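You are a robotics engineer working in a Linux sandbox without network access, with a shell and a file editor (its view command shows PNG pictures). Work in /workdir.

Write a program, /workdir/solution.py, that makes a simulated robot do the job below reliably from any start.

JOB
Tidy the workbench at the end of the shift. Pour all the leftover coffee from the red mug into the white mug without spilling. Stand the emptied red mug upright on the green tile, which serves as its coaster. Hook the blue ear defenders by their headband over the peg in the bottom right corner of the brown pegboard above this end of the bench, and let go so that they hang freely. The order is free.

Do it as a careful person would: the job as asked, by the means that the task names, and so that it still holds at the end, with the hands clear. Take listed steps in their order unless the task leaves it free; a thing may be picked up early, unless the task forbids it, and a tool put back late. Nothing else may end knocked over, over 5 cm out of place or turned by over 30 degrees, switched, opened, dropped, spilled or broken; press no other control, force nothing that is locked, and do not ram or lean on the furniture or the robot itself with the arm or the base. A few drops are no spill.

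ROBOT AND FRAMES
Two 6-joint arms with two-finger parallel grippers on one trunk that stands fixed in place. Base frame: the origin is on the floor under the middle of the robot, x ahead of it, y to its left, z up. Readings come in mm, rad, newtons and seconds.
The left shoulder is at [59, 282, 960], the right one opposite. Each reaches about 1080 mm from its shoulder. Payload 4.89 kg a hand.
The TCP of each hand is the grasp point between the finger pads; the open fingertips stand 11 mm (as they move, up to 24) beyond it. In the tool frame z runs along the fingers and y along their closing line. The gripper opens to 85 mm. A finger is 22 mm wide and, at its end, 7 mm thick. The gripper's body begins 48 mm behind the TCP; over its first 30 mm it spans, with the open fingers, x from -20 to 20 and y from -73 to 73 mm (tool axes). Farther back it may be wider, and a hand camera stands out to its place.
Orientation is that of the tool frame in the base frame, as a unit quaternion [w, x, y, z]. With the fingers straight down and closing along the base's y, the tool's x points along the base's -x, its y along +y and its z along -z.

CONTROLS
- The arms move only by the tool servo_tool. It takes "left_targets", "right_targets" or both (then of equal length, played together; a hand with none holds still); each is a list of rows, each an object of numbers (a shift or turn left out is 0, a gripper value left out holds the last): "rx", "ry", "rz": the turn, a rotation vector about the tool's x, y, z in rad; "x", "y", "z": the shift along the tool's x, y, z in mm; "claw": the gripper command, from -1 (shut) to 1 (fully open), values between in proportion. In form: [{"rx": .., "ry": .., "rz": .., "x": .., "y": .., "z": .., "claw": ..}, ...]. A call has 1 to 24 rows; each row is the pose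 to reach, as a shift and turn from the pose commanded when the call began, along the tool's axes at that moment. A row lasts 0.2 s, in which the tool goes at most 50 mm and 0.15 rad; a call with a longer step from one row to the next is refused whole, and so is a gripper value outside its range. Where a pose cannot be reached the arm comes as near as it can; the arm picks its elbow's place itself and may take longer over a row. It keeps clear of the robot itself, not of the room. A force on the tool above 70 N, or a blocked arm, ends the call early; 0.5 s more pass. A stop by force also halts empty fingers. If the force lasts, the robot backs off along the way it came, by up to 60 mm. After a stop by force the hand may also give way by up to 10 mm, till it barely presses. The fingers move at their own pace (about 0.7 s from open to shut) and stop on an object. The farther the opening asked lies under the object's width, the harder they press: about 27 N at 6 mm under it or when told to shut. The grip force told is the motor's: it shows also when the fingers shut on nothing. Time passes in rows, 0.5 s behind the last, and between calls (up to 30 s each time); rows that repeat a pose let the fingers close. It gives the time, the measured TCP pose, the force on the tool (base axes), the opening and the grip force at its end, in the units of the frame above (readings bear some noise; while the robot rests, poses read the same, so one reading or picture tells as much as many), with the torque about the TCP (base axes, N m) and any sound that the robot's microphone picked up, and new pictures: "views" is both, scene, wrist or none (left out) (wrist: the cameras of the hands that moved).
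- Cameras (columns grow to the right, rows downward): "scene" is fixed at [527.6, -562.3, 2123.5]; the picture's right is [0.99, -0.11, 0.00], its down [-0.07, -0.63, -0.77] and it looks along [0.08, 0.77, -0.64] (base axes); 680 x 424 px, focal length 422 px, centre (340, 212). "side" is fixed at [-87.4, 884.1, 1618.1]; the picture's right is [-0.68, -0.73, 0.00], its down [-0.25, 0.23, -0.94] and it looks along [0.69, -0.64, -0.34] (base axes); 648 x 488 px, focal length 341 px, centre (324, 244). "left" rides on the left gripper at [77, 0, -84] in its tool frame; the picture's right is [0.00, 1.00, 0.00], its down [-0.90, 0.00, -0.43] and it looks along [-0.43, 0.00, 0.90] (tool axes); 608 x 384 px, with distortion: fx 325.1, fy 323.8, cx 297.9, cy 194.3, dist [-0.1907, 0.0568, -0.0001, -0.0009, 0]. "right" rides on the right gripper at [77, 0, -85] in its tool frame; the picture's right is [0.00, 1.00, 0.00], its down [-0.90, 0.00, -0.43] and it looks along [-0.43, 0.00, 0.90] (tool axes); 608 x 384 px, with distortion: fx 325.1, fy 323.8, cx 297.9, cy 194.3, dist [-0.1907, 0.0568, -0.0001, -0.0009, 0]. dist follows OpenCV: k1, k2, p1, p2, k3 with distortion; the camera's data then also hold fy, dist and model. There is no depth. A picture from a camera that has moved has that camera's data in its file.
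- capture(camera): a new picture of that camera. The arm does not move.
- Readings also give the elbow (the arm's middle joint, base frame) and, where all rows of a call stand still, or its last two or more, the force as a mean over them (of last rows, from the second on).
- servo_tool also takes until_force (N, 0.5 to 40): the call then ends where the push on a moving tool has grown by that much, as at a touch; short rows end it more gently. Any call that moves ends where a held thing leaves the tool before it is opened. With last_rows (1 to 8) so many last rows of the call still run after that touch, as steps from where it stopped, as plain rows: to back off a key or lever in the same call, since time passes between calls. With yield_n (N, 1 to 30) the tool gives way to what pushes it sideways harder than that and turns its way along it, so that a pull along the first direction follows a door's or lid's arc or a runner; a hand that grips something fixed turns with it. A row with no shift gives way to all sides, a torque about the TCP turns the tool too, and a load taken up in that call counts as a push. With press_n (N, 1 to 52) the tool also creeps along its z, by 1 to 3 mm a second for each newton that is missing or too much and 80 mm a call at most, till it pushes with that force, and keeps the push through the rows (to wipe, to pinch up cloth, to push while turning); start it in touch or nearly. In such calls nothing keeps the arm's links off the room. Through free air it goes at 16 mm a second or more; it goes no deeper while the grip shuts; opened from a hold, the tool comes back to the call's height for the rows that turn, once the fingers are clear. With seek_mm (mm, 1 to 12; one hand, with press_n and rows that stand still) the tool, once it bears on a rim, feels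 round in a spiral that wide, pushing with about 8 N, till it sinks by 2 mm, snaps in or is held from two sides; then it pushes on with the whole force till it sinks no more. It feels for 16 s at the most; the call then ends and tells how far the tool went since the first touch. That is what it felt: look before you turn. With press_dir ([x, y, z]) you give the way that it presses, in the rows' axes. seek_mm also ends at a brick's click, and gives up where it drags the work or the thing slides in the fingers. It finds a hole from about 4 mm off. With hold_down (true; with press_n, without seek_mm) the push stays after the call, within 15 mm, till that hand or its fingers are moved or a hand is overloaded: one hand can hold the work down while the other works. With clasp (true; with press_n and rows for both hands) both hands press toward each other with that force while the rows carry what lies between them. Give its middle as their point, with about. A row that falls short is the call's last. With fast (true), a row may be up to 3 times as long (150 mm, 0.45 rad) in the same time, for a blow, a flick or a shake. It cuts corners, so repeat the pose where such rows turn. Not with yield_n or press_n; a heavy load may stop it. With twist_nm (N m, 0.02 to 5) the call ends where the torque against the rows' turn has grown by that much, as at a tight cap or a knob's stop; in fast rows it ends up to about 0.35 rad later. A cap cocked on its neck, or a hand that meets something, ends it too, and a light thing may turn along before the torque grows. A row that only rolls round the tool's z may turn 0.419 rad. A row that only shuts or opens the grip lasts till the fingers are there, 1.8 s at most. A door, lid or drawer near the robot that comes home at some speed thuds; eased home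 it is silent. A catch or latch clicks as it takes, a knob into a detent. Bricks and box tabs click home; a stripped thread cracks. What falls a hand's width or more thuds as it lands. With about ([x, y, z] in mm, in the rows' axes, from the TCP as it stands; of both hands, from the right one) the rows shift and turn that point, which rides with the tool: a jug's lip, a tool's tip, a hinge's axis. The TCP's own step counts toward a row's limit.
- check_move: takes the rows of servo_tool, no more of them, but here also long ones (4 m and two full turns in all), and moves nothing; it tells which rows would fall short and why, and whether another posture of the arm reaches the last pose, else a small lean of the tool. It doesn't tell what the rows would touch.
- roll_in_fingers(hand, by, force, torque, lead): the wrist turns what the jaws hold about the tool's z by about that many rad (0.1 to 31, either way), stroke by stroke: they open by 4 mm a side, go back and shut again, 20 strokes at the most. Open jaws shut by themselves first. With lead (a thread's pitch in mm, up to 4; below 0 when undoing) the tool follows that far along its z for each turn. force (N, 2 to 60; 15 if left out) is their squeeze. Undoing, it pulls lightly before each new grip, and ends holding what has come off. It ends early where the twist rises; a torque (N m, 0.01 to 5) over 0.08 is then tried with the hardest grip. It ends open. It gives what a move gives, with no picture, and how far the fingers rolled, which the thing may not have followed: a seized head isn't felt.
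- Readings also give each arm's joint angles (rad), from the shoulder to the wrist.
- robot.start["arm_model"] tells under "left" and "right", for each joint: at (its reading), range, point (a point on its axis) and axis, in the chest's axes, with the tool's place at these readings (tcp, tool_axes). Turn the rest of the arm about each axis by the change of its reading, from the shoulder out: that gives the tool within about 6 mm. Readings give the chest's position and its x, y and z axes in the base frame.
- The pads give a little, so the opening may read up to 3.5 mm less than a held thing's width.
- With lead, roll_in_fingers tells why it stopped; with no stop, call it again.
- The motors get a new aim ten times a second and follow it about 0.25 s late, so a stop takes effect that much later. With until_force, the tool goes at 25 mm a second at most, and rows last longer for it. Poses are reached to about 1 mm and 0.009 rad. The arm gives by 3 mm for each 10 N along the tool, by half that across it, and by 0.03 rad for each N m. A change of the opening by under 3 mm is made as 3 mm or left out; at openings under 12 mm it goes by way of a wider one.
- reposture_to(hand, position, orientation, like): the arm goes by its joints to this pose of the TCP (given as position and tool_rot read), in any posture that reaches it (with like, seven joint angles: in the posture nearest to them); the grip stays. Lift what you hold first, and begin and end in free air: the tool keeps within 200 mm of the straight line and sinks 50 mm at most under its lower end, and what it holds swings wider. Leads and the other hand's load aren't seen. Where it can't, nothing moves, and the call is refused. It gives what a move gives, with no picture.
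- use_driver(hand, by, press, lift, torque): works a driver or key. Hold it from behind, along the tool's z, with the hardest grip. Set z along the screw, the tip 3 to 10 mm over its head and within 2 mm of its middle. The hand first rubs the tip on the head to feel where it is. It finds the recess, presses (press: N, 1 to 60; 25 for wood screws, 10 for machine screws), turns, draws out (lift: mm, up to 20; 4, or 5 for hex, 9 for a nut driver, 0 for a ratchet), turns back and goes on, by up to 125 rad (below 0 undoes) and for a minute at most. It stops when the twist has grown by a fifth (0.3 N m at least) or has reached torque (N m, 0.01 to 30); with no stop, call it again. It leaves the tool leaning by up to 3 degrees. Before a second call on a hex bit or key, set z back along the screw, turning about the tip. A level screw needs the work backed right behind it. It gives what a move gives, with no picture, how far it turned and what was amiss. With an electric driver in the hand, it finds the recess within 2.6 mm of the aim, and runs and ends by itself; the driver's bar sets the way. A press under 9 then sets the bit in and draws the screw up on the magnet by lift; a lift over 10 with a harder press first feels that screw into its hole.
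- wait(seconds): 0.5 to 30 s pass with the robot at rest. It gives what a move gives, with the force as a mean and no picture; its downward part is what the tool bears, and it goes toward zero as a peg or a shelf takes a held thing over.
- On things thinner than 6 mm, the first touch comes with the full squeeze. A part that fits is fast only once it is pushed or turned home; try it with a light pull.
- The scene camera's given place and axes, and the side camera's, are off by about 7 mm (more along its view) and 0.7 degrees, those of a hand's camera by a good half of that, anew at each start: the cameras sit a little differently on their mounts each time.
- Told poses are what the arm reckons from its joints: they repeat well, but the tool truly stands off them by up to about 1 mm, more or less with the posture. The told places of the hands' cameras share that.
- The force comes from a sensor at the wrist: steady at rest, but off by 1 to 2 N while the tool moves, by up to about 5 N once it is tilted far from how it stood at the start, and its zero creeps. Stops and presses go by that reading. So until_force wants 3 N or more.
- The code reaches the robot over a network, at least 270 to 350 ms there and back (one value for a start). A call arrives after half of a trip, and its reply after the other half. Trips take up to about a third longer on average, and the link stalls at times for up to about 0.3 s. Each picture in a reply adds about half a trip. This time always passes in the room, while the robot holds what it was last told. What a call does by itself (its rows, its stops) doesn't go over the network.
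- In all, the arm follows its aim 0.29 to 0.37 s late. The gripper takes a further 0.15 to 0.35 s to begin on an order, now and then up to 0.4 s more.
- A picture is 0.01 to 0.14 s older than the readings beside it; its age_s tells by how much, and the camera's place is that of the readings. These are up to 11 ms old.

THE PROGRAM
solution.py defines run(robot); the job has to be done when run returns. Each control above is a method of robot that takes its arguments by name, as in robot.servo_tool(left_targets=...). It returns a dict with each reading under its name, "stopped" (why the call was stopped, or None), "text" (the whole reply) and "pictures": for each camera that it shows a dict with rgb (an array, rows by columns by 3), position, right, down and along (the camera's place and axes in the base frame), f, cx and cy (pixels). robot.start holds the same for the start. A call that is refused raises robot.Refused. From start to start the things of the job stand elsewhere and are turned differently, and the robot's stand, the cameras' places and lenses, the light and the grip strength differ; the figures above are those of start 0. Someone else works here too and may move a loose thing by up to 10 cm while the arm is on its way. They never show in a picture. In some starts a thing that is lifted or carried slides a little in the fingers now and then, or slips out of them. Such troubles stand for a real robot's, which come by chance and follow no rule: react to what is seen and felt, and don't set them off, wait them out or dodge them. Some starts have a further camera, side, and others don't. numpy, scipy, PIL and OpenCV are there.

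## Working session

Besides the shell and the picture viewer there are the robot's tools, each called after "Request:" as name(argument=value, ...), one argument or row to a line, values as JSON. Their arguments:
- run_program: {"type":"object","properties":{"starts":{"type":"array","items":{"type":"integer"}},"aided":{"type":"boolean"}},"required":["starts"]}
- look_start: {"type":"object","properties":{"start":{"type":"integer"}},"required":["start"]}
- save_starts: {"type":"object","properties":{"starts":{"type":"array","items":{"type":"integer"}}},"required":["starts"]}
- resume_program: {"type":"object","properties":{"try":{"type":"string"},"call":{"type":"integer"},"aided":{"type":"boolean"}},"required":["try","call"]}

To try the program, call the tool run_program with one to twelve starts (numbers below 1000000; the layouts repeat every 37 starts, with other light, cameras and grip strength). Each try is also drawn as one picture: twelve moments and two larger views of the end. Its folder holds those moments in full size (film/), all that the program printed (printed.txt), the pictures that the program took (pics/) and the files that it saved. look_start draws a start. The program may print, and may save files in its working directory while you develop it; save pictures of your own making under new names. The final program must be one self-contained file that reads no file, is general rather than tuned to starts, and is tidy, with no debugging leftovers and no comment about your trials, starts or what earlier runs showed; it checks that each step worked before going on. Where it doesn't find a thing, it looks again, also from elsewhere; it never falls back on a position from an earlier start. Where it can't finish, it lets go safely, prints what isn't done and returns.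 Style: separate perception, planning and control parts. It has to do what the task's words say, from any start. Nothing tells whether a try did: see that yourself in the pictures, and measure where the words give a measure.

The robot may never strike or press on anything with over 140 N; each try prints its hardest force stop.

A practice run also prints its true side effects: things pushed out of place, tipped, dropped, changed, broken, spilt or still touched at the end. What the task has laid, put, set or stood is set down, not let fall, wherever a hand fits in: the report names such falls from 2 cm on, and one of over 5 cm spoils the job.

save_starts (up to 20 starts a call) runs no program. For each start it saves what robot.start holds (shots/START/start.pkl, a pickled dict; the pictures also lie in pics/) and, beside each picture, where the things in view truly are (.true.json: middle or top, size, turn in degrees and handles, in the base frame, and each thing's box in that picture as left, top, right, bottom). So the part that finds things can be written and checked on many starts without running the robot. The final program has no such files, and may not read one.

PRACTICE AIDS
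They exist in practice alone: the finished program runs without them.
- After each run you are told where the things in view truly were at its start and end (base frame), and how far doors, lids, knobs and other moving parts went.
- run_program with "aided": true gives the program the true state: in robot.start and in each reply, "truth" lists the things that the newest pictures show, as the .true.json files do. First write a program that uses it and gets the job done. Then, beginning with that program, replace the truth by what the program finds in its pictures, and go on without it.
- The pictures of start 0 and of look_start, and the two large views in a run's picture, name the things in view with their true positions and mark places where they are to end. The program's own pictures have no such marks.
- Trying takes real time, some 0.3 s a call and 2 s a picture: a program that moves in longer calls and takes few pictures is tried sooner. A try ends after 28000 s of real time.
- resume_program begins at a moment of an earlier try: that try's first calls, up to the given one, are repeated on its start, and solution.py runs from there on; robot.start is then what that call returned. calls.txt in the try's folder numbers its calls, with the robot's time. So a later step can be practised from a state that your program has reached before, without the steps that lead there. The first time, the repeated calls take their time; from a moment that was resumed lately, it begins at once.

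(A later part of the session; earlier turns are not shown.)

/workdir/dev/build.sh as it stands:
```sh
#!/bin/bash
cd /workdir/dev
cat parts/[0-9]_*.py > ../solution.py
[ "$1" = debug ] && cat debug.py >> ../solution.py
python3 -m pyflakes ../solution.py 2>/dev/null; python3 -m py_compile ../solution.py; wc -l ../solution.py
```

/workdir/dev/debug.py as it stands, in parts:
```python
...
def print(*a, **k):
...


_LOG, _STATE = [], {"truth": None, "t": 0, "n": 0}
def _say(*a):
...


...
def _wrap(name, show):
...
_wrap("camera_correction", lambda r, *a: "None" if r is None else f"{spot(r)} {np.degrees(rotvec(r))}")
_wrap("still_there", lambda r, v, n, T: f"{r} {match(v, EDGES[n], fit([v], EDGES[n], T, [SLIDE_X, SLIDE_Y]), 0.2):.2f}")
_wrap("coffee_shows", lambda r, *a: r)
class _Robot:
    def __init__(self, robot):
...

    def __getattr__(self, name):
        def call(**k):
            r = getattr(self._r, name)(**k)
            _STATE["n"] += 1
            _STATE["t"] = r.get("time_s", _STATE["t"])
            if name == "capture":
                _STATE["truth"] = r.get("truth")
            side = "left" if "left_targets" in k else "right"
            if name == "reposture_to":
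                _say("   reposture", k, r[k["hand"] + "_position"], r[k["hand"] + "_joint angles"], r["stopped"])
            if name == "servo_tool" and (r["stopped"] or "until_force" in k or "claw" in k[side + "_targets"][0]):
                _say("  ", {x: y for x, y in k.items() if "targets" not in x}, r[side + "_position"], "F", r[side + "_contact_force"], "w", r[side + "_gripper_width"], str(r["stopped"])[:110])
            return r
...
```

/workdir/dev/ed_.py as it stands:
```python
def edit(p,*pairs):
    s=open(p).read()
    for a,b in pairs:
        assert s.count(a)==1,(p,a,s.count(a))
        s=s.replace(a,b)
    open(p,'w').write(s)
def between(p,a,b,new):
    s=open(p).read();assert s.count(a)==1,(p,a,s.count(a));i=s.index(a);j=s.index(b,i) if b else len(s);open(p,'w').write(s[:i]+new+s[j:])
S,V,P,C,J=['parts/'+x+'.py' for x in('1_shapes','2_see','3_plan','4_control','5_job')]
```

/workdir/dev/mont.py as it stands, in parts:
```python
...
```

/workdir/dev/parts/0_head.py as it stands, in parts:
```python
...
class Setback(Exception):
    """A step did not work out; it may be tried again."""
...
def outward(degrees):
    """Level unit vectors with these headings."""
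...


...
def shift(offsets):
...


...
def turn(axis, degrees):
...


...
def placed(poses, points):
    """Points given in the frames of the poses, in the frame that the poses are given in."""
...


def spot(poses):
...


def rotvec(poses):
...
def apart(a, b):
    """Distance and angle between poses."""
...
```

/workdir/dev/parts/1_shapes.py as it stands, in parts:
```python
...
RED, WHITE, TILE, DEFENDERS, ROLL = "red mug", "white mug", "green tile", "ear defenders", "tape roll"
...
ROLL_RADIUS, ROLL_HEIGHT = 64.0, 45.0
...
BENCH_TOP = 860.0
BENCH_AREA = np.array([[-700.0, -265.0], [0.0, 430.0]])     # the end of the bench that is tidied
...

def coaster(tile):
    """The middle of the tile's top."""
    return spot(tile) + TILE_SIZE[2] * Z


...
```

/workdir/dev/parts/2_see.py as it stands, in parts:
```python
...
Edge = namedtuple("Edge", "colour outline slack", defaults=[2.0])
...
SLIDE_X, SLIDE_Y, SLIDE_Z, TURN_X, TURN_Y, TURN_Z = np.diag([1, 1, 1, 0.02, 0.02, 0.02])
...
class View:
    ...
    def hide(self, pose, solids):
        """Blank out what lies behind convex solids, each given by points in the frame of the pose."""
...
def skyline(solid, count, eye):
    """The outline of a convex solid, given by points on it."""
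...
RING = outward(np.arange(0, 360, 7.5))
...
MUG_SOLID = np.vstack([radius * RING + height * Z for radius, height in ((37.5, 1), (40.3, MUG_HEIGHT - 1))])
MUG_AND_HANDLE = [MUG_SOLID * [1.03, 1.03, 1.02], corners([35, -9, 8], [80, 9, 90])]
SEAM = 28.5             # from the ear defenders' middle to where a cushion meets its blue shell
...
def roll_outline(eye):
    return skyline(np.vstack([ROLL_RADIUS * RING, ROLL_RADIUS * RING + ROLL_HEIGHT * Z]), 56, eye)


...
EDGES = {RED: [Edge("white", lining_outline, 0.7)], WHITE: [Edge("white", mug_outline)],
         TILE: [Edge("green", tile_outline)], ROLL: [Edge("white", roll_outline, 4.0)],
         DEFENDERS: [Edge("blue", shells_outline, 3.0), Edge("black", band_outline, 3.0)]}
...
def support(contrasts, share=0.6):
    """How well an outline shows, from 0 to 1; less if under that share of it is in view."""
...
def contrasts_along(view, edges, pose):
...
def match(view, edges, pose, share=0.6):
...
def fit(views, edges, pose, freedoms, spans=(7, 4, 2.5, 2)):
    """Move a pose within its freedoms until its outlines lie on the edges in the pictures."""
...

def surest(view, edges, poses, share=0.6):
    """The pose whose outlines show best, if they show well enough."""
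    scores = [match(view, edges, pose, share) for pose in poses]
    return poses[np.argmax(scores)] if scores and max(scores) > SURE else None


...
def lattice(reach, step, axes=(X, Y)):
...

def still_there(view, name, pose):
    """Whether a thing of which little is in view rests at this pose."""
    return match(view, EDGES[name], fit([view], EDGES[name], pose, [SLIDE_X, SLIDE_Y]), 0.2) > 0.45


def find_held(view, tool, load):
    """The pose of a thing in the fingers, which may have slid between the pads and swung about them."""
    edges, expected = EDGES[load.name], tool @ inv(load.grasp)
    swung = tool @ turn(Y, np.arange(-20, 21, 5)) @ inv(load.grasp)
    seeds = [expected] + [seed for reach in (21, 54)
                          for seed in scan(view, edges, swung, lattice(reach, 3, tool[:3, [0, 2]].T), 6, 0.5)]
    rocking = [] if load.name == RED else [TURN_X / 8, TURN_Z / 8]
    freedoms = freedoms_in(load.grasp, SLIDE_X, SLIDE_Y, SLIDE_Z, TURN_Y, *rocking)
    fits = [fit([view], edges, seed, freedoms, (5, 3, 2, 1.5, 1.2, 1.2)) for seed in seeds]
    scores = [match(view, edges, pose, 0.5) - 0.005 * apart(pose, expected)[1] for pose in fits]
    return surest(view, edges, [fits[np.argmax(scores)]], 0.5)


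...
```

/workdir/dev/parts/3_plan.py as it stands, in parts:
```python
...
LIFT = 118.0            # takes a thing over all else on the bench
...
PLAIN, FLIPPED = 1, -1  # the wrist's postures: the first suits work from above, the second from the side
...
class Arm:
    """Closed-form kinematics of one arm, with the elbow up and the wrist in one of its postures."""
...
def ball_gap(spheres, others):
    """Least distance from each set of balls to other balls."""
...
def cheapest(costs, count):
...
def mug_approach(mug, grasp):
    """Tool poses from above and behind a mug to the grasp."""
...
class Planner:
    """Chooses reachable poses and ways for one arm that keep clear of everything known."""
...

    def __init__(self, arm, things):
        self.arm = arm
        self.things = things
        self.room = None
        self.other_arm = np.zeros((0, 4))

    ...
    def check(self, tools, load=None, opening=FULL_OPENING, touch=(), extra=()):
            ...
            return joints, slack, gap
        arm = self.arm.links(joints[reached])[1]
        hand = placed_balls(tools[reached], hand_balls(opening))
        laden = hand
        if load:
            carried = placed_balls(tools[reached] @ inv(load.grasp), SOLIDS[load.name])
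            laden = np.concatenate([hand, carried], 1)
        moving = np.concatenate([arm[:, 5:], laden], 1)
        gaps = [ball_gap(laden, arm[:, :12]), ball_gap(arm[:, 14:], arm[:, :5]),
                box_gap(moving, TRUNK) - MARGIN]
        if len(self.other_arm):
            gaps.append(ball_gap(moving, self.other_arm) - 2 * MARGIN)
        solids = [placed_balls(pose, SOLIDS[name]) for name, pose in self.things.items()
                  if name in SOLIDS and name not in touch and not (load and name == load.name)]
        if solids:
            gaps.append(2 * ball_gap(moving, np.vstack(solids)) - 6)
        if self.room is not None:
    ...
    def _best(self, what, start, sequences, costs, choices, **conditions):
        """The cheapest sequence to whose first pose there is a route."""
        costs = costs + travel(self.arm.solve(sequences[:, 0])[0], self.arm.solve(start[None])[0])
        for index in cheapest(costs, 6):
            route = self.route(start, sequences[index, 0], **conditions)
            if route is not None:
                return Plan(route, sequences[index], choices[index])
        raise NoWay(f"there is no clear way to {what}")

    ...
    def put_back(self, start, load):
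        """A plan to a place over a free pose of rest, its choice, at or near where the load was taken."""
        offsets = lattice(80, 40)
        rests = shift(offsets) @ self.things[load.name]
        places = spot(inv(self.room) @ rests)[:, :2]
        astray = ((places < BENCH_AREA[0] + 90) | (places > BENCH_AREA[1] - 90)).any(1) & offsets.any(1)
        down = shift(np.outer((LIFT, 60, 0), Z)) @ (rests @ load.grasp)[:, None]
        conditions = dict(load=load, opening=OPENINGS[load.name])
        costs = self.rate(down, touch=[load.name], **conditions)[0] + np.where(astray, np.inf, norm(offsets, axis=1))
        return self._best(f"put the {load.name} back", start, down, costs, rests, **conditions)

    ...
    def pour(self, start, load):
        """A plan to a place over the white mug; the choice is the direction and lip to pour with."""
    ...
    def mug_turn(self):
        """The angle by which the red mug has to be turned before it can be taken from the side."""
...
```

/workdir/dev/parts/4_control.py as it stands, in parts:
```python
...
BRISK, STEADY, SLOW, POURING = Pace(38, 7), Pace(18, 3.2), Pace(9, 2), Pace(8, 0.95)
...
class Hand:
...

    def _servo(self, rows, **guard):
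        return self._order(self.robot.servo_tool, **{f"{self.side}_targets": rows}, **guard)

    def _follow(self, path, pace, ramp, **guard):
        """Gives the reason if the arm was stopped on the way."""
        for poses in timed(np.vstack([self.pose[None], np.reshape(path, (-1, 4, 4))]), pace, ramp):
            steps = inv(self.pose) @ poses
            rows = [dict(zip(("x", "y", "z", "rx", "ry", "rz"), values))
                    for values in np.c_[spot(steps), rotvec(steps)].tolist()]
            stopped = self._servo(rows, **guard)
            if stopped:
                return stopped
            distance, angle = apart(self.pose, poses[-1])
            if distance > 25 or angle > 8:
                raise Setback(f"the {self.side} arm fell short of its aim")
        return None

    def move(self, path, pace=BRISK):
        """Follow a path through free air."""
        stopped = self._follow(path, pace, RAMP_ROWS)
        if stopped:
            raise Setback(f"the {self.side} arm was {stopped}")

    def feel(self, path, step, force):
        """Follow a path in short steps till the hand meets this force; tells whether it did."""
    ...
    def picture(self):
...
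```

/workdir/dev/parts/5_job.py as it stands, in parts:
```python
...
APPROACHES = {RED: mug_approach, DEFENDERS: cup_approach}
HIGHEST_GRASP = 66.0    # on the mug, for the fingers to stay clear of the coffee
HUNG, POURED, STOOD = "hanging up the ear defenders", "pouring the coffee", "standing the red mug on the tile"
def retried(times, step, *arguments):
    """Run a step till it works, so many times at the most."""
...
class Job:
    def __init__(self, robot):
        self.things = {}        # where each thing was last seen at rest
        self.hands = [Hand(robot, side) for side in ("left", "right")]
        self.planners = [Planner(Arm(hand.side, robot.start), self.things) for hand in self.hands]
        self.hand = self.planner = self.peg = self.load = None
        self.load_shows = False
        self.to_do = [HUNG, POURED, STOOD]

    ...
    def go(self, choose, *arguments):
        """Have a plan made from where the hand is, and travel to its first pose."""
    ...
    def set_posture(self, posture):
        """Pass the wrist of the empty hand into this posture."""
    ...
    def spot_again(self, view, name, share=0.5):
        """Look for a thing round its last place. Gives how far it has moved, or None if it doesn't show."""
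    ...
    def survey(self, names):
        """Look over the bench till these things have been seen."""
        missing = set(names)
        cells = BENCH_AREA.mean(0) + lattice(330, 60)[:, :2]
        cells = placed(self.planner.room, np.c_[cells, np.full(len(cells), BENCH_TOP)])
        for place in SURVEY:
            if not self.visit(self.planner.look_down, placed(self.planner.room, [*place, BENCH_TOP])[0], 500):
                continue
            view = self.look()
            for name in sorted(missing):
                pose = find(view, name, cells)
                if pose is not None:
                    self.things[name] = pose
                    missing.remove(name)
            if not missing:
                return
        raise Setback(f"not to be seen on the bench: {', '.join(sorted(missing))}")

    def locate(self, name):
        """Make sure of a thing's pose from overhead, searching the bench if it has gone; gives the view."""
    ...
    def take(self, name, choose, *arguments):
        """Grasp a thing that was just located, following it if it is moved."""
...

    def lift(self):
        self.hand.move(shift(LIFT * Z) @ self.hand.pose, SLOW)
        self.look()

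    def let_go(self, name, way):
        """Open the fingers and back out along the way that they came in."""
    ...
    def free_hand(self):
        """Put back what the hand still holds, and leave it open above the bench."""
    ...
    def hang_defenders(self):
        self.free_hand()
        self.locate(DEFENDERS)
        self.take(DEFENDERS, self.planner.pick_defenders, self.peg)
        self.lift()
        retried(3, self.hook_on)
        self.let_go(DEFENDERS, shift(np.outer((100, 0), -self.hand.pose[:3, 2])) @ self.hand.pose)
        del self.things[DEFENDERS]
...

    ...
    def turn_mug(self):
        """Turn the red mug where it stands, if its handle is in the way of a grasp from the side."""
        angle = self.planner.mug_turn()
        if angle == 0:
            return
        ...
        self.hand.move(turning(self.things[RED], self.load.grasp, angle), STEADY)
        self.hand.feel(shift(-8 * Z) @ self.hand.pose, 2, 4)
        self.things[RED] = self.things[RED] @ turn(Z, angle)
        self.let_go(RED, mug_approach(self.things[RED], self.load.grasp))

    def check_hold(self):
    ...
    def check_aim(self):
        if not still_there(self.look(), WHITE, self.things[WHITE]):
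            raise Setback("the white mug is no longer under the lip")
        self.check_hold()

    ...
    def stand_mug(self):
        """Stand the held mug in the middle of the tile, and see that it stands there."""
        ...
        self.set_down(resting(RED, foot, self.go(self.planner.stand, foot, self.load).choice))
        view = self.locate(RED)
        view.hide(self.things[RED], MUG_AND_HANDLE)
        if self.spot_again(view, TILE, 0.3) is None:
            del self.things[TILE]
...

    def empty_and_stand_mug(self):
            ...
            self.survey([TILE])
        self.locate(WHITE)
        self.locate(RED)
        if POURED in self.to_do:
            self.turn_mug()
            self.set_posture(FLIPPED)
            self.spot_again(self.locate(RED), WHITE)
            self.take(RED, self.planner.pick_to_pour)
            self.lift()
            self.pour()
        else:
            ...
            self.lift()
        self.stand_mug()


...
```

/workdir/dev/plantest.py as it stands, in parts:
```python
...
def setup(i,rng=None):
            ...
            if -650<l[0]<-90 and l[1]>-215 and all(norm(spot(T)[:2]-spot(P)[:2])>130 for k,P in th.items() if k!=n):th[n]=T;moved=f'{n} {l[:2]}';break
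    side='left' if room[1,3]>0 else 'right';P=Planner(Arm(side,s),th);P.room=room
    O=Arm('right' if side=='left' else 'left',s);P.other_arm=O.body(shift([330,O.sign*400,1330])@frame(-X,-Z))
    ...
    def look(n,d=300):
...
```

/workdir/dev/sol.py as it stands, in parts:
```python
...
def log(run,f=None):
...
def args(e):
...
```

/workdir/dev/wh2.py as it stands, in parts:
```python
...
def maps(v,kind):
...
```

```bash
cd /workdir/dev; cat > fh.py <<'EOF'
from sol import *
SURE=0.2
def extra(v):
    logs=np.log(cv2.GaussianBlur((v.picture['rgb']*v.gains).astype(np.float32),(0,0),0.7)+10);r,g,b=logs.transpose(2,0,1)
    v.maps['mix']=-np.clip(r-g,0,.6)/.22+logs.min(-1)/1.0
import sol;sol.SURE=0.2
res={}
for d in sys.argv[1:]:
  for e in log(d,'find_held'):
    v,tool,load=args(e)
    if load.name!=RED:continue
    extra(v);o=[]
    for c,sl in(('white',.7),('mix',.7),('mix',1.0),('white',1.0)):
        EDGES[RED]=[Edge(c,lining_outline,sl)];r=find_held(v,tool,load)
        t=min([t for t in e['truth'] if t['name']=='mug'],key=lambda t:norm(t['centre']-placed(r,[18.5,0,47.5])[0]))
        wrong=max(match(v,EDGES[RED],fit([v],EDGES[RED],r@shift(o),[SLIDE_X,SLIDE_Y,SLIDE_Z],(2,1.5,1.2)),.5) for o in ([0,0,-25],[0,0,25],[15,0,0],[-15,0,0]))
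        res.setdefault((c,sl),[]).append((match(v,EDGES[RED],r),norm(t['centre']-placed(r,[18.5,0,47.5])[0]),abs(np.degrees(np.arccos(min(1,r[2,2])))-t['tilt']),wrong))
for c,r in res.items():
    r=np.array(r);print(c,len(r),'score',np.sort(r[:,0])[:10].round(2).tolist(),'err',np.percentile(r[:,1],[50,90,100]),'tilt',np.percentile(r[:,2],[50,90,100]),'wrong',np.percentile(r[:,3],[50,90,100]).round(2).tolist())
EOF
OMP_NUM_THREADS=1 python3 fh.py ../runs/018_* ../runs/019_*
```

```text
('white', 0.7) 149 score [0.59, 0.6, 0.61, 0.62, 0.62, 0.62, 0.62, 0.63, 0.64, 0.64] err [1.8 2.5 4.1] tilt [0.2 0.6 1.9] wrong [0.16, 0.23, 0.36]
('mix', 0.7) 149 score [0.6, 0.6, 0.62, 0.62, 0.62, 0.63, 0.63, 0.63, 0.64, 0.64] err [1.7 2.5 4.1] tilt [0.3 0.6 1.9] wrong [0.14, 0.2, 0.35]
('mix', 1.0) 149 score [0.53, 0.54, 0.54, 0.54, 0.55, 0.55, 0.55, 0.56, 0.56, 0.56] err [1.7 2.4 4.1] tilt [0.3 0.6 1.9] wrong [0.15, 0.22, 0.35]
('white', 1.0) 149 score [0.52, 0.53, 0.54, 0.54, 0.55, 0.55, 0.55, 0.55, 0.55, 0.56] err [1.8 2.5 4.1] tilt [0.2 0.6 1.9] wrong [0.18, 0.25, 0.37]
```

```bash
cd /workdir/dev; cat > /tmp/e.py <<'EOF'
import sys; sys.path.insert(0,'/workdir/dev')
from ed_ import *
edit(V,
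('''def surest(view, edges, poses, share=0.6):''','''def surest(view, edges, poses, share=0.6, least=SURE):'''),
('max(scores) > SURE else None','max(scores) > least else None'),
('''    return surest(view, edges, [fits[np.argmax(scores)]], 0.5)
''','''    return surest(view, edges, [fits[np.argmax(scores)]], 0.5, least)
'''),
('''    rocking = [] if load.name == RED else [TURN_X / 8, TURN_Z / 8]
''','''    rocking, least = ([], 0.47) if load.name == RED else ([TURN_X / 8, TURN_Z / 8], SURE)
'''),
('''MUG_AND_HANDLE =''','''ROLL_SOLID = np.vstack([ROLL_RADIUS * RING, ROLL_RADIUS * RING + ROLL_HEIGHT * Z])
MUG_AND_HANDLE ='''),
('skyline(np.vstack([ROLL_RADIUS * RING, ROLL_RADIUS * RING + ROLL_HEIGHT * Z]), 56, eye)','skyline(ROLL_SOLID, 56, eye)'))
between(V,'def still_there(','def find_held(','''def has_gone(view, name, pose):
    """Whether a thing is missing from this pose, going by the little of it that is in view."""
    contrasts = contrasts_along(view, EDGES[name], fit([view], EDGES[name], pose, [SLIDE_X, SLIDE_Y]))
    return np.isfinite(contrasts).mean() > 0.1 and support(contrasts, 0.1) < 0.4


''')
edit(P,
('''    def __init__(self, arm, things):
        self.arm = arm
        self.things = things
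''','''    def __init__(self, arm, things, can_follow):
        self.arm = arm
        self.things = things
        self.can_follow = can_follow    # the robot's own word on a list of poses
'''),
('ball_gap(arm[:, 14:], arm[:, :5]),','ball_gap(arm[:, 14:], arm[:, :5]) - 12,'),
('''        for index in cheapest(costs, 6):
            route = self.route(start, sequences[index, 0], **conditions)
            if route is not None:
''','''        for index in cheapest(costs, 10):
            route = self.route(start, sequences[index, 0], **conditions)
            if route is not None and self.can_follow(np.vstack([route[6::6], sequences[index, 1:]])):
'''))
edit(C,
('''            steps = inv(self.pose) @ poses
            rows = [dict(zip(("x", "y", "z", "rx", "ry", "rz"), values))
                    for values in np.c_[spot(steps), rotvec(steps)].tolist()]
            stopped = self._servo(rows, **guard)
''','''            stopped = self._servo(self._rows(poses), **guard)
'''),
('''    def _servo(self, rows''','''    def _rows(self, poses):
        steps = inv(self.pose) @ poses
        return [dict(zip(("x", "y", "z", "rx", "ry", "rz"), values))
                for values in np.c_[spot(steps), rotvec(steps)].tolist()]

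    def _servo(self, rows'''),
('''    def move(self, path, pace=BRISK):''','''    def can_follow(self, poses):
        """Whether the robot finds all these poses in reach, one after the other."""
        try:
            return "fall short" not in self.robot.check_move(**{f"{self.side}_targets": self._rows(poses)})["text"]
        except self.robot.Refused:
            return False

    def move(self, path, pace=BRISK):'''))
edit(J,
('Planner(Arm(hand.side, robot.start), self.things)','Planner(Arm(hand.side, robot.start), self.things, hand.can_follow)'),
('''        cells = BENCH_AREA.mean(0) + lattice(330, 60)[:, :2]
        cells = placed(self.planner.room, np.c_[cells, np.full(len(cells), BENCH_TOP)])
''','''        cells = placed(self.planner.room, [*BENCH_AREA.mean(0), BENCH_TOP]) + lattice(480, 60)
        cells = cells[on_bench(placed(inv(self.planner.room), cells), -20)]
'''),
('HIGHEST_GRASP =','FIRST_LIFT = 30.0       # enough to see whether a thing comes along\nHIGHEST_GRASP ='),
('''    def lift(self):
        self.hand.move(shift(LIFT * Z) @ self.hand.pose, SLOW)
        self.look()
''','''    def pick_up(self, name, choose, *arguments):
        """Take a thing, see that it comes along with the hand, and lift it clear."""
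        self.free_hand()
        view = self.locate(name)
        if WHITE in self.things:
            self.spot_again(view, WHITE)
        self.take(name, choose, *arguments)
        grasp = self.load.grasp
        self.hand.move(shift(FIRST_LIFT * Z) @ self.hand.pose, SLOW)
        self.look()
        if apart(self.load.grasp, grasp)[0] > 12:
            self.lower_in_place()
            raise Setback(f"the {name} did not come along")
        self.hand.move(shift((LIFT - FIRST_LIFT) * Z) @ self.hand.pose, SLOW)
        self.look()

    def lower_in_place(self):
        """Lower the barely lifted load to where it was taken, and let go."""
        name, grasp = self.load
        above = spot(self.hand.pose @ inv(grasp))[2] - spot(self.things[name])[2]
        self.hand.feel(shift(-(above + 3) * Z) @ self.hand.pose, 2, 4)
        self.let_go(name, APPROACHES[name](self.things[name], grasp))
'''),
('''        self.free_hand()
        self.locate(DEFENDERS)
        self.take(DEFENDERS, self.planner.pick_defenders, self.peg)
        self.lift()
''','''        retried(3, self.pick_up, DEFENDERS, self.planner.pick_defenders, self.peg)
'''),
('''        self.hand.feel(shift(-8 * Z) @ self.hand.pose, 2, 4)
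        self.things[RED] = self.things[RED] @ turn(Z, angle)
        self.let_go(RED, mug_approach(self.things[RED], self.load.grasp))
''','''        self.things[RED] = self.things[RED] @ turn(Z, angle)
        self.lower_in_place()
'''),
('''        if not still_there(self.look(), WHITE, self.things[WHITE]):
''','''        """Make sure that the white mug still stands under the lip; its rim doesn't show against the roll."""
        view = self.look()
        if ROLL in self.things:
            view.hide(self.things[ROLL], [ROLL_SOLID])
        if has_gone(view, WHITE, self.things[WHITE]):
'''))
between(J,'''        self.locate(WHITE)
        self.locate(RED)
        if POURED''','        self.stand_mug()\n','''        self.locate(WHITE)
        if POURED in self.to_do:
            self.turn_mug()
            self.set_posture(FLIPPED)
            retried(4, self.pick_up, RED, self.planner.pick_to_pour)
            self.pour()
        else:
            retried(4, self.pick_up, RED, self.planner.pick_to_stand)
''')
edit(J,('''        angle = self.planner.mug_turn()
''','''        self.locate(RED)
        angle = self.planner.mug_turn()
'''))
edit(P,('''        places = spot(inv(self.room) @ rests)[:, :2]
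        astray = ((places < BENCH_AREA[0] + 90) | (places > BENCH_AREA[1] - 90)).any(1) & offsets.any(1)
''','''        astray = ~on_bench(spot(inv(self.room) @ rests), 90) & offsets.any(1)
'''))
edit(S,('''def coaster(tile):''','''def on_bench(places, inset):
    """Which places, given in the room's frame, lie so far inside the end of the bench that is tidied."""
    return ((places[:, :2] > BENCH_AREA[0] + inset) & (places[:, :2] < BENCH_AREA[1] - inset)).all(1)


def coaster(tile):'''))
edit('debug.py',('''_wrap("still_there", lambda r, v, n, T: f"{r} {match(v, EDGES[n], fit([v], EDGES[n], T, [SLIDE_X, SLIDE_Y]), 0.2):.2f}")''','''_wrap("has_gone", lambda r, v, n, T: f"{r} {match(v, EDGES[n], fit([v], EDGES[n], T, [SLIDE_X, SLIDE_Y]), 0.1):.2f} seen {np.isfinite(contrasts_along(v, EDGES[n], T)).mean():.2f}")'''),
('''            _STATE["n"] += 1
''','''            _STATE["n"] += 1
            if name == "check_move":
                if "fall short" in r["text"]:
                    _say("   VETO", r["text"][:200])
                return r
'''),
('''(r["stopped"] or "until_force" in k''','''(r["stopped"] or "out of reach" in r["text"] or "until_force" in k'''),
('''str(r["stopped"])[:110])''','''str(r["stopped"])[:110], [x for x in r["text"].split("\\n") if "out of reach" in x])'''))
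edit('plantest.py',('P=Planner(Arm(side,s),th)','P=Planner(Arm(side,s),th,lambda poses:True)'))
EOF
python3 /tmp/e.py; ./build.sh debug; export OMP_NUM_THREADS=1; (timeout 560 python3 plantest.py all 0 > /tmp/p0.txt 2>&1 & timeout 560 python3 plantest.py all 1 > /tmp/p1.txt 2>&1; wait; sort -n /tmp/p0.txt /tmp/p1.txt | cut -c1-100)
python3 - <<'EOF'
from sol import *
for r in('019_start36','019_start3','019_start32'):
  L=log('/workdir/runs/'+r);roll=[e['result'] for e in L if e['f']=='find' and e['args'][1]==ROLL and e['result'] is not None][0]
  for e in log('/workdir/runs/'+r,'still_there')[:4]:
    v,n,T=args(e);v.hide(roll,[ROLL_SOLID]);c=contrasts_along(v,EDGES[n],fit([v],EDGES[n],T,[SLIDE_X,SLIDE_Y]))
    print(r,e['n'],has_gone(v,n,T),round(np.isfinite(c).mean(),2),round(support(c,.1),2),[int(has_gone(v,n,shift(40*outward(a))@T)) for a in range(0,360,30)])
EOF
```

```text
1807 ../solution.py
0  L0 L0 turn 0 L12 mug p20 o50 h-55[s0.18 g6 r16] pk16 pour h-10 l90[s0.48 g12 r5] pk16 stand h-30[
1  L0 L0 turn 100 L12 mug p20 o0 h-55[s0.34 g6 r16] pk16 pour h-10 l90[s0.41 g11 r5] pk12 stand h-30
2  L0 L0 turn -140 L12 mug p20 o18 h-22[s0.34 g6 r12] pk12 pour h22 l90[s0.35 g10 r6] pk13 stand h2[
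3  L0 L0 turn -165 L12 mug p20 o0 h-48[s0.41 g6 r15] pk9 pour h-26 l90[s0.25 g12 r5] pk15 stand h-30
4  L0 L0 turn 0 L12 mug p20 o18 h-42[s0.38 g6 r14] pk10 pour h-18 l90[s0.35 g11 r5] pk16 stand h-26[
5  L0 L0 turn -115 L12 mug p20 o0 h50[s0.20 g6 r13] pk9 pour h23 l-90[s0.45 g11 r6] pk12 stand h7[s0
6  L0 L0 turn 160 L12 mug p20 o0 h-33[s0.35 g6 r16] pk13 pour h-14 l-90[s0.65 g12 r5] pk4 stand h-22
7  L0 L0 turn -80 L12 mug p20 o0 h-12[s0.20 g21 r12] pk10 pour h2 l-90[s0.32 g12 r6] pk16 stand h6[s
8  L0 L0 turn 0 L12 mug p20 o18 h50[s0.19 g6 r12] pk11 pour h35 l90[s0.39 g12 r6] pk15 stand h11[s0.
9  L0 L0 turn 160 L12 mug p20 o18 h0[s0.23 g20 r12] pk11 pour h-10 l90[s0.51 g11 r5] pk9 stand h-22[
10  L0 L0 turn -115 L12 mug p20 o0 h-34[s0.51 g6 r13] pk10 pour h-2 l90[s0.56 g12 r6] pk14 stand h-2
11  L0 L0 turn 0 L12 mug p20 o0 h-9[s0.50 g6 r12] pk15 pour h18 l-90[s0.43 g12 r6] pk13 stand h-22[s
12  L0 L0 turn 0 L12 mug p20 o-50 h-11[s0.32 g13 r12] pk12 pour h10 l-90[s0.35 g11 r6] pk18 stand h-
13  L0 L0 turn 0 L12 mug p20 o50 h-63[s0.18 g6 r14] pk18 pour h-10 l90[s0.50 g12 r5] pk16 stand h-34
14  L0 L0 turn -100 L12 mug p20 o0 h-34[s0.43 g6 r13] pk10 pour h-2 l90[s0.55 g11 r6] pk13 stand h-1
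15  L0 L0 turn 75 L12 mug p20 o0 h-56[s0.28 g6 r13] pk16 pour h-10 l90[s0.43 g11 r5] pk14 stand h-42
16  L0 L0 turn 100 L12 mug p20 o0 h-56[s0.26 g6 r17] pk16 pour h-10 l90[s0.49 g11 r5] pk13 stand h-3
17  L0 L0 turn 115 L12 mug p20 o0 h-49[s0.30 g6 r15] pk18 pour h-14 l-90[s0.66 g12 r5] pk6 stand h-2
18  L0 L0 turn 90 L12 mug p20 o0 h-60[s0.22 g6 r13] pk12 pour h-26 l90[s0.18 g12 r5] pk15 stand h-26
19  L0 L0 turn 140 L12 mug p20 o0 h40[s0.16 g6 r12] pk17 pour h39 l-90[s0.67 g12 r5] pk21 stand h19[
20  L0 L0 turn 135 L12 mug p20 o35 h-13[s0.42 g6 r12] pk18 pour h-10 l90[s0.68 g11 r5] pk24 stand h6
21  L0 L0 turn -40 L12 mug p20 o-18 h-34[s0.34 g21 r12] pk10 pour h2 l-90[s0.15 g11 r16] pk9 stand h
22  L0 L0 turn -105 L12 mug p20 o0 h-30[s0.29 g21 r12] pk14 pour h6 l90[s0.64 g12 r5] pk12 stand h-1
23  L0 L0 turn 90 L12 mug p20 o0 h-19[s0.25 g21 r12] pk17 pour h-6 l-90[s0.65 g11 r6] pk4 stand h-26
24  L0 L0 turn 120 L12 mug p20 o0 h-23[s0.29 g6 r12] pk10 pour h6 l90[s0.40 g12 r5] pk13 stand h-22[
25  L0 L0 turn 170 L12 mug p20 o0 h-4[s0.63 g6 r13] pk7 pour h6 l90[s0.61 g11 r5] pk13 stand h-18[s0
26  L0 L0 turn -95 L12 mug p20 o0 h-8[s0.49 g6 r12] pk11 pour h14 l90[s0.67 g12 r5] pk14 stand h-18[
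27  L0 L0 turn 0 L12 mug p20 o18 h-50[s0.33 g6 r15] pk12 pour h-18 l90[s0.43 g12 r5] pk7 stand h-26[
28  L0 L0 turn 140 L12 mug p20 o0 h-23[s0.19 g6 r12] pk8 pour h-10 l90[s0.38 g12 r5] pk12 stand h-34
29  L0 L0 turn 85 L12 mug p20 o18 h52[s0.25 g6 r13] pk10 pour h43 l90[s0.48 g11 r6] pk17 stand h23[s
30  L0 L0 turn -115 L12 mug p20 o0 h-21[s0.37 g14 r13] pk12 pour h22 l90[s0.55 g10 r6] pk16 stand h-
31  L0 L0 turn 0 L12 mug p20 o-50 h-17[s0.52 g6 r14] pk15 pour h10 l-90[s0.37 g12 r6] pk4 stand h-18
32  L0 L0 turn 0 L12 mug p20 o50 h-72[s0.07 g6 r17] pk18 pour h-18 l90[s0.35 g12 r5] pk13 stand h-38
33  L0 L0 turn 0 L12 mug p20 o0 h4[s0.49 g6 r14] pk8 pour h-2 l90[s0.65 g12 r5] pk10 stand h-18[s0.7
34  L0 L0 turn -105 L12 mug p20 o0 h-18[s0.35 g16 r12] pk14 pour h-6 l-90[s0.57 g12 r6] pk10 stand h
35  L0 L0 turn 80 L12 mug p20 o0 h-52[s0.24 g6 r16] pk12 pour h-18 l90[s0.35 g11 r5] pk13 stand h-34
36  L0 L0 turn 0 L12 mug p20 o35 h-57[s0.06 g6 r22] pk11 pour h-26 l90[s0.22 g11 r5] pk7 stand h-30[
019_start36 64 False 0.12 1.0 [0, 0, 0, 1, 1, 0, 0, 0, 0, 0, 0, 0]
019_start36 66 False 0.04 0.36 [1, 1, 1, 1, 1, 1, 1, 1, 1, 1, 1, 0]
019_start36 98 False 0.16 1.0 [1, 0, 0, 1, 0, 0, 0, 0, 0, 0, 0, 0]
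019_start36 100 False 0.04 0.36 [1, 1, 1, 1, 1, 0, 1, 1, 1, 1, 1, 0]
019_start3 83 False 0.18 1.0 [1, 0, 0, 1, 1, 0, 0, 0, 0, 0, 0, 0]
019_start3 85 False 0.02 0.18 [1, 1, 1, 1, 1, 1, 1, 1, 1, 1, 1, 0]
019_start32 77 False 0.25 1.0 [1, 1, 1, 1, 1, 0, 0, 0, 0, 0, 1, 1]
019_start32 79 False 0.11 0.99 [1, 1, 1, 1, 1, 1, 1, 1, 1, 1, 1, 1]
```

```bash
cd /workdir; ls; ls runs | tail -5; wc -l dev/parts/*.py; cat dev/build.sh
```

```text
__pycache__
dev
pics
runs
shots
solution.py
start0
022_start19
023_start19
024_start8
025_start8
026_start8
  109 dev/parts/0_head.py
  102 dev/parts/1_shapes.py
  479 dev/parts/2_see.py
  442 dev/parts/3_plan.py
  114 dev/parts/4_control.py
  435 dev/parts/5_job.py
 1681 total
#!/bin/bash
cd /workdir/dev
cat parts/[0-9]_*.py > ../solution.py
[ "$1" = debug ] && cat debug.py >> ../solution.py
python3 -m pyflakes ../solution.py 2>/dev/null; python3 -m py_compile ../solution.py; wc -l ../solution.py
```

```bash
cd /workdir; cat dev/parts/0_head.py dev/parts/1_shapes.py
```

```text
"""Tidy the workbench: hang up the ear defenders, pour the coffee, stand the red mug on its tile.

The parts, in order: geometry, shapes of the robot and the things, perception, planning, control
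and the job itself. Lengths are in mm and angles in degrees, except joint angles and rotation
vectors (rad). A pose is a 4 x 4 matrix, in the base frame unless said otherwise.
"""
from collections import namedtuple
from copy import copy
from itertools import combinations, product

import cv2
import numpy as np
from numpy.linalg import inv, norm
from scipy.spatial.transform import Rotation, Slerp


class Setback(Exception):
    """A step did not work out; it may be tried again."""


class NoWay(Setback):
    """No move could be planned, so none was made."""


# ======================================================================================
# Geometry
# ======================================================================================

X, Y, Z = np.eye(3)


def unit(vectors):
    return vectors / (norm(vectors, axis=-1, keepdims=True) + 1e-12)


def dot(a, b):
    return (a * b).sum(-1)


def outward(degrees):
    """Level unit vectors with these headings."""
    angle = np.radians(degrees)
    return np.stack([np.cos(angle), np.sin(angle), np.zeros_like(angle)], -1)


def heading(vectors):
    return np.degrees(np.arctan2(vectors[..., 1], vectors[..., 0]))


def wrapped(degrees):
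    return (degrees + 180) % 360 - 180


def shift(offsets):
    offsets = np.asarray(offsets, float)
    poses = np.tile(np.eye(4), offsets.shape[:-1] + (1, 1))
    poses[..., :3, 3] = offsets
    return poses


def spin(rotvecs):
    poses = shift(np.zeros_like(rotvecs))
    matrices = Rotation.from_rotvec(rotvecs.reshape(-1, 3)).as_matrix()
    poses[..., :3, :3] = matrices.reshape(rotvecs.shape[:-1] + (3, 3))
    return poses


def turn(axis, degrees):
    return spin(np.radians(degrees)[..., None] * axis)


def frame(x_axis, z_axis, origin=(0, 0, 0)):
    """The pose with this z axis whose x axis lies nearest to the given one."""
    z_axis = unit(np.asarray(z_axis, float))
    y_axis = unit(np.cross(z_axis, x_axis))
    poses = shift(np.zeros_like(y_axis) + origin)
    poses[..., :3, 0], poses[..., :3, 1], poses[..., :3, 2] = np.cross(y_axis, z_axis), y_axis, z_axis
    return poses


def placed(poses, points):
    """Points given in the frames of the poses, in the frame that the poses are given in."""
    return np.atleast_2d(points) @ poses[..., :3, :3].swapaxes(-1, -2) + poses[..., None, :3, 3]


def spot(poses):
    return poses[..., :3, 3]


def rotvec(poses):
    return Rotation.from_matrix(poses[..., :3, :3]).as_rotvec()


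def apart(a, b):
    """Distance and angle between poses."""
    return norm(spot(a) - spot(b), axis=-1), np.degrees(norm(rotvec(inv(a) @ b), axis=-1))


def between(a, b, shares):
    """Poses on the straight way from a to b."""
    poses = a @ spin(shares[:, None] * rotvec(inv(a) @ b))
    poses[:, :3, 3] = spot(a) + shares[:, None] * (spot(b) - spot(a))
    return poses


def corners(low, high):
    return np.array(list(product(*zip(low, high))), float)


# ======================================================================================
# Shapes of the robot, the workplace and the things
# ======================================================================================

RED, WHITE, TILE, DEFENDERS, ROLL = "red mug", "white mug", "green tile", "ear defenders", "tape roll"

# A mug's frame: origin in the middle of its foot, x toward the handle, z up.
MUG_RADIUS, MUG_HEIGHT = 39.0, 95.0
ROLL_RADIUS, ROLL_HEIGHT = 64.0, 45.0
# The tile's frame: origin in the middle of its underside, x along its length.
TILE_SIZE = np.array([150.0, 75.0, 8.0])
# The ear defenders' frame: origin between the cups, x from cup to cup, y toward the headband.
CUP_AXES = np.array([49.0, 41.0])       # half length and half width of a cup
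CUP_MIDDLE = 35.5                       # from the origin to the middle of a cup
BAND_APEX, BAND_RADIUS = 137.0, 51.0    # of the headband's inner face
BAND_DROOP = 9.5                        # slope toward the headband where they lie flat
# The peg's frame: origin on the board at the height of the prongs, x into the wall, z up.
PLATE_SIZE = np.array([35.0, 28.0])     # the peg's back plate
PRONG_DROP = 5.0                        # from the plate's middle down to the top of the prongs
PRONG_REACH, PRONG_TIP = 51.0, 20.0     # how far the prongs stand out and their tips stand up

# The room's frame: origin on the floor under the pegboard's bottom right corner, x into the wall.
BENCH_TOP = 860.0
BENCH_AREA = np.array([[-700.0, -265.0], [0.0, 430.0]])     # the end of the bench that is tidied
FURNITURE = np.array([                                      # low and high corners
    [[0, -3000, 0], [300, 3000, 3000]],                     # wall and pegboard
    [[-694, -255, 0], [0, 3000, BENCH_TOP]],                # bench
    [[-49, -105, 0], [0, 3000, 1100]],                      # cable trunking
    [[-79, 210, 0], [0, 290, 1065]],                        # socket
    [[-99, 172, 1395], [0, 3000, 1432]],                    # ledge on the pegboard
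    [[-74, 215, 1432], [0, 3000, 3000]],                    # tools on the pegboard
    [[-424, -3000, 0], [0, -370, 1205]],                    # rack
    [[-424, -3000, 0], [0, -620, 3000]],                    # what stands on and hangs over it
    [[-380, 440, 0], [-130, 660, 1010]],                    # the next work place
    [[-640, 720, 0], [0, 3000, 1700]],                      # machines
], float)
PEG_SPACE = np.array([[[-60, 40, 1580], [0, 120, 1640]]], float)
BENCH_CLUTTER = np.array([[[-694, -255, 0], [0, 3000, BENCH_TOP + MUG_HEIGHT - 10]]], float)
TRUNK = np.array([[[-200, -560, 0], [145, 560, 810]], [[-150, -90, 0], [70, 90, 1900]]], float)

# The hand camera's frame in the tool frame: x to the picture's right, y down, z along the view.
CAMERA_MOUNT = frame(Y, [-0.43, 0, 0.9028], [76.7, 0, -84.7])
FULL_OPENING = 85.0


def balls(radius, centres):
    centres = np.reshape(centres, (-1, 3))
    return np.c_[centres, np.full(len(centres), radius)]


def placed_balls(poses, shape):
    centres = placed(poses, shape[:, :3])
    return np.concatenate([centres, np.zeros_like(centres[..., :1]) + shape[:, 3:]], -1)


def hand_balls(opening):
    """Balls (x, y, z, radius) that cover the gripper and its camera, in the tool frame."""
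    half = opening / 2
    finger = np.vstack([balls(11, [[0, half + 4, 8], [0, half + 6, -10]]),
                        balls(17, [0, half + 14, -28]), balls(22, [0, half / 2 + 31, -52])])
    return np.vstack([finger, finger * [1, -1, 1, 1], balls(43, [[0, 0, -92], [0, 0, -135]]),
                      balls(32, [85, 0, -96]), balls(24, [55, 0, -112]), balls(14, [[-45, 0, -82], [-45, 0, -106]])])


MUG_BALLS = np.vstack([
    balls(39, [40 * Z, 56 * Z]),
    balls(11, 30 * outward(np.arange(0, 360, 30)) + 85 * Z),
    balls(11, 28 * outward(np.arange(0, 360, 45)) + 11 * Z),
    balls(10, [[50, 0, 77], [63, 0, 71], [69, 0, 57], [67, 0, 42], [59, 0, 29], [48, 0, 21]])])
BAND_ARC = outward(np.linspace(-10, 190, 9)) * (BAND_RADIUS + 3) + (BAND_APEX - BAND_RADIUS) * Y
DEFENDER_BALLS = np.vstack([
    balls(41, [[x, y, 0] for x in (-22, 22) for y in (-10, 10)]),
    balls(20, [[x, y, z] for x in (-42, 42) for y, z in ((-27, 0), (27, 0), (0, -20), (0, 20))]),
    balls(18, BAND_ARC)])
ROLL_BALLS = balls(22, (ROLL_RADIUS - 15) * outward(np.arange(0, 360, 24)) + (ROLL_HEIGHT - 15) * Z)
SOLIDS = {RED: MUG_BALLS, WHITE: MUG_BALLS, DEFENDERS: DEFENDER_BALLS, ROLL: ROLL_BALLS}

# A thing in the hand; grasp is the tool's pose in the thing's frame.
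Load = namedtuple("Load", "name grasp")


def resting(name, place, yaw):
    """The pose of a thing that stands or lies on this place."""
    pose = shift(place) @ turn(Z, yaw)
    return pose @ shift(CUP_AXES[1] * Z) @ turn(X, -BAND_DROOP) if name == DEFENDERS else pose


def on_bench(places, inset):
    """Which places, given in the room's frame, lie so far inside the end of the bench that is tidied."""
    return ((places[:, :2] > BENCH_AREA[0] + inset) & (places[:, :2] < BENCH_AREA[1] - inset)).all(1)


def coaster(tile):
    """The middle of the tile's top."""
    return spot(tile) + TILE_SIZE[2] * Z


def hanging(peg):
    """The pose of the ear defenders that hang on the peg, their cups lying against the board."""
    return peg @ shift([-CUP_AXES[1], 0, -BAND_APEX]) @ turn(Y, 6) @ frame(-Y, -X)
```

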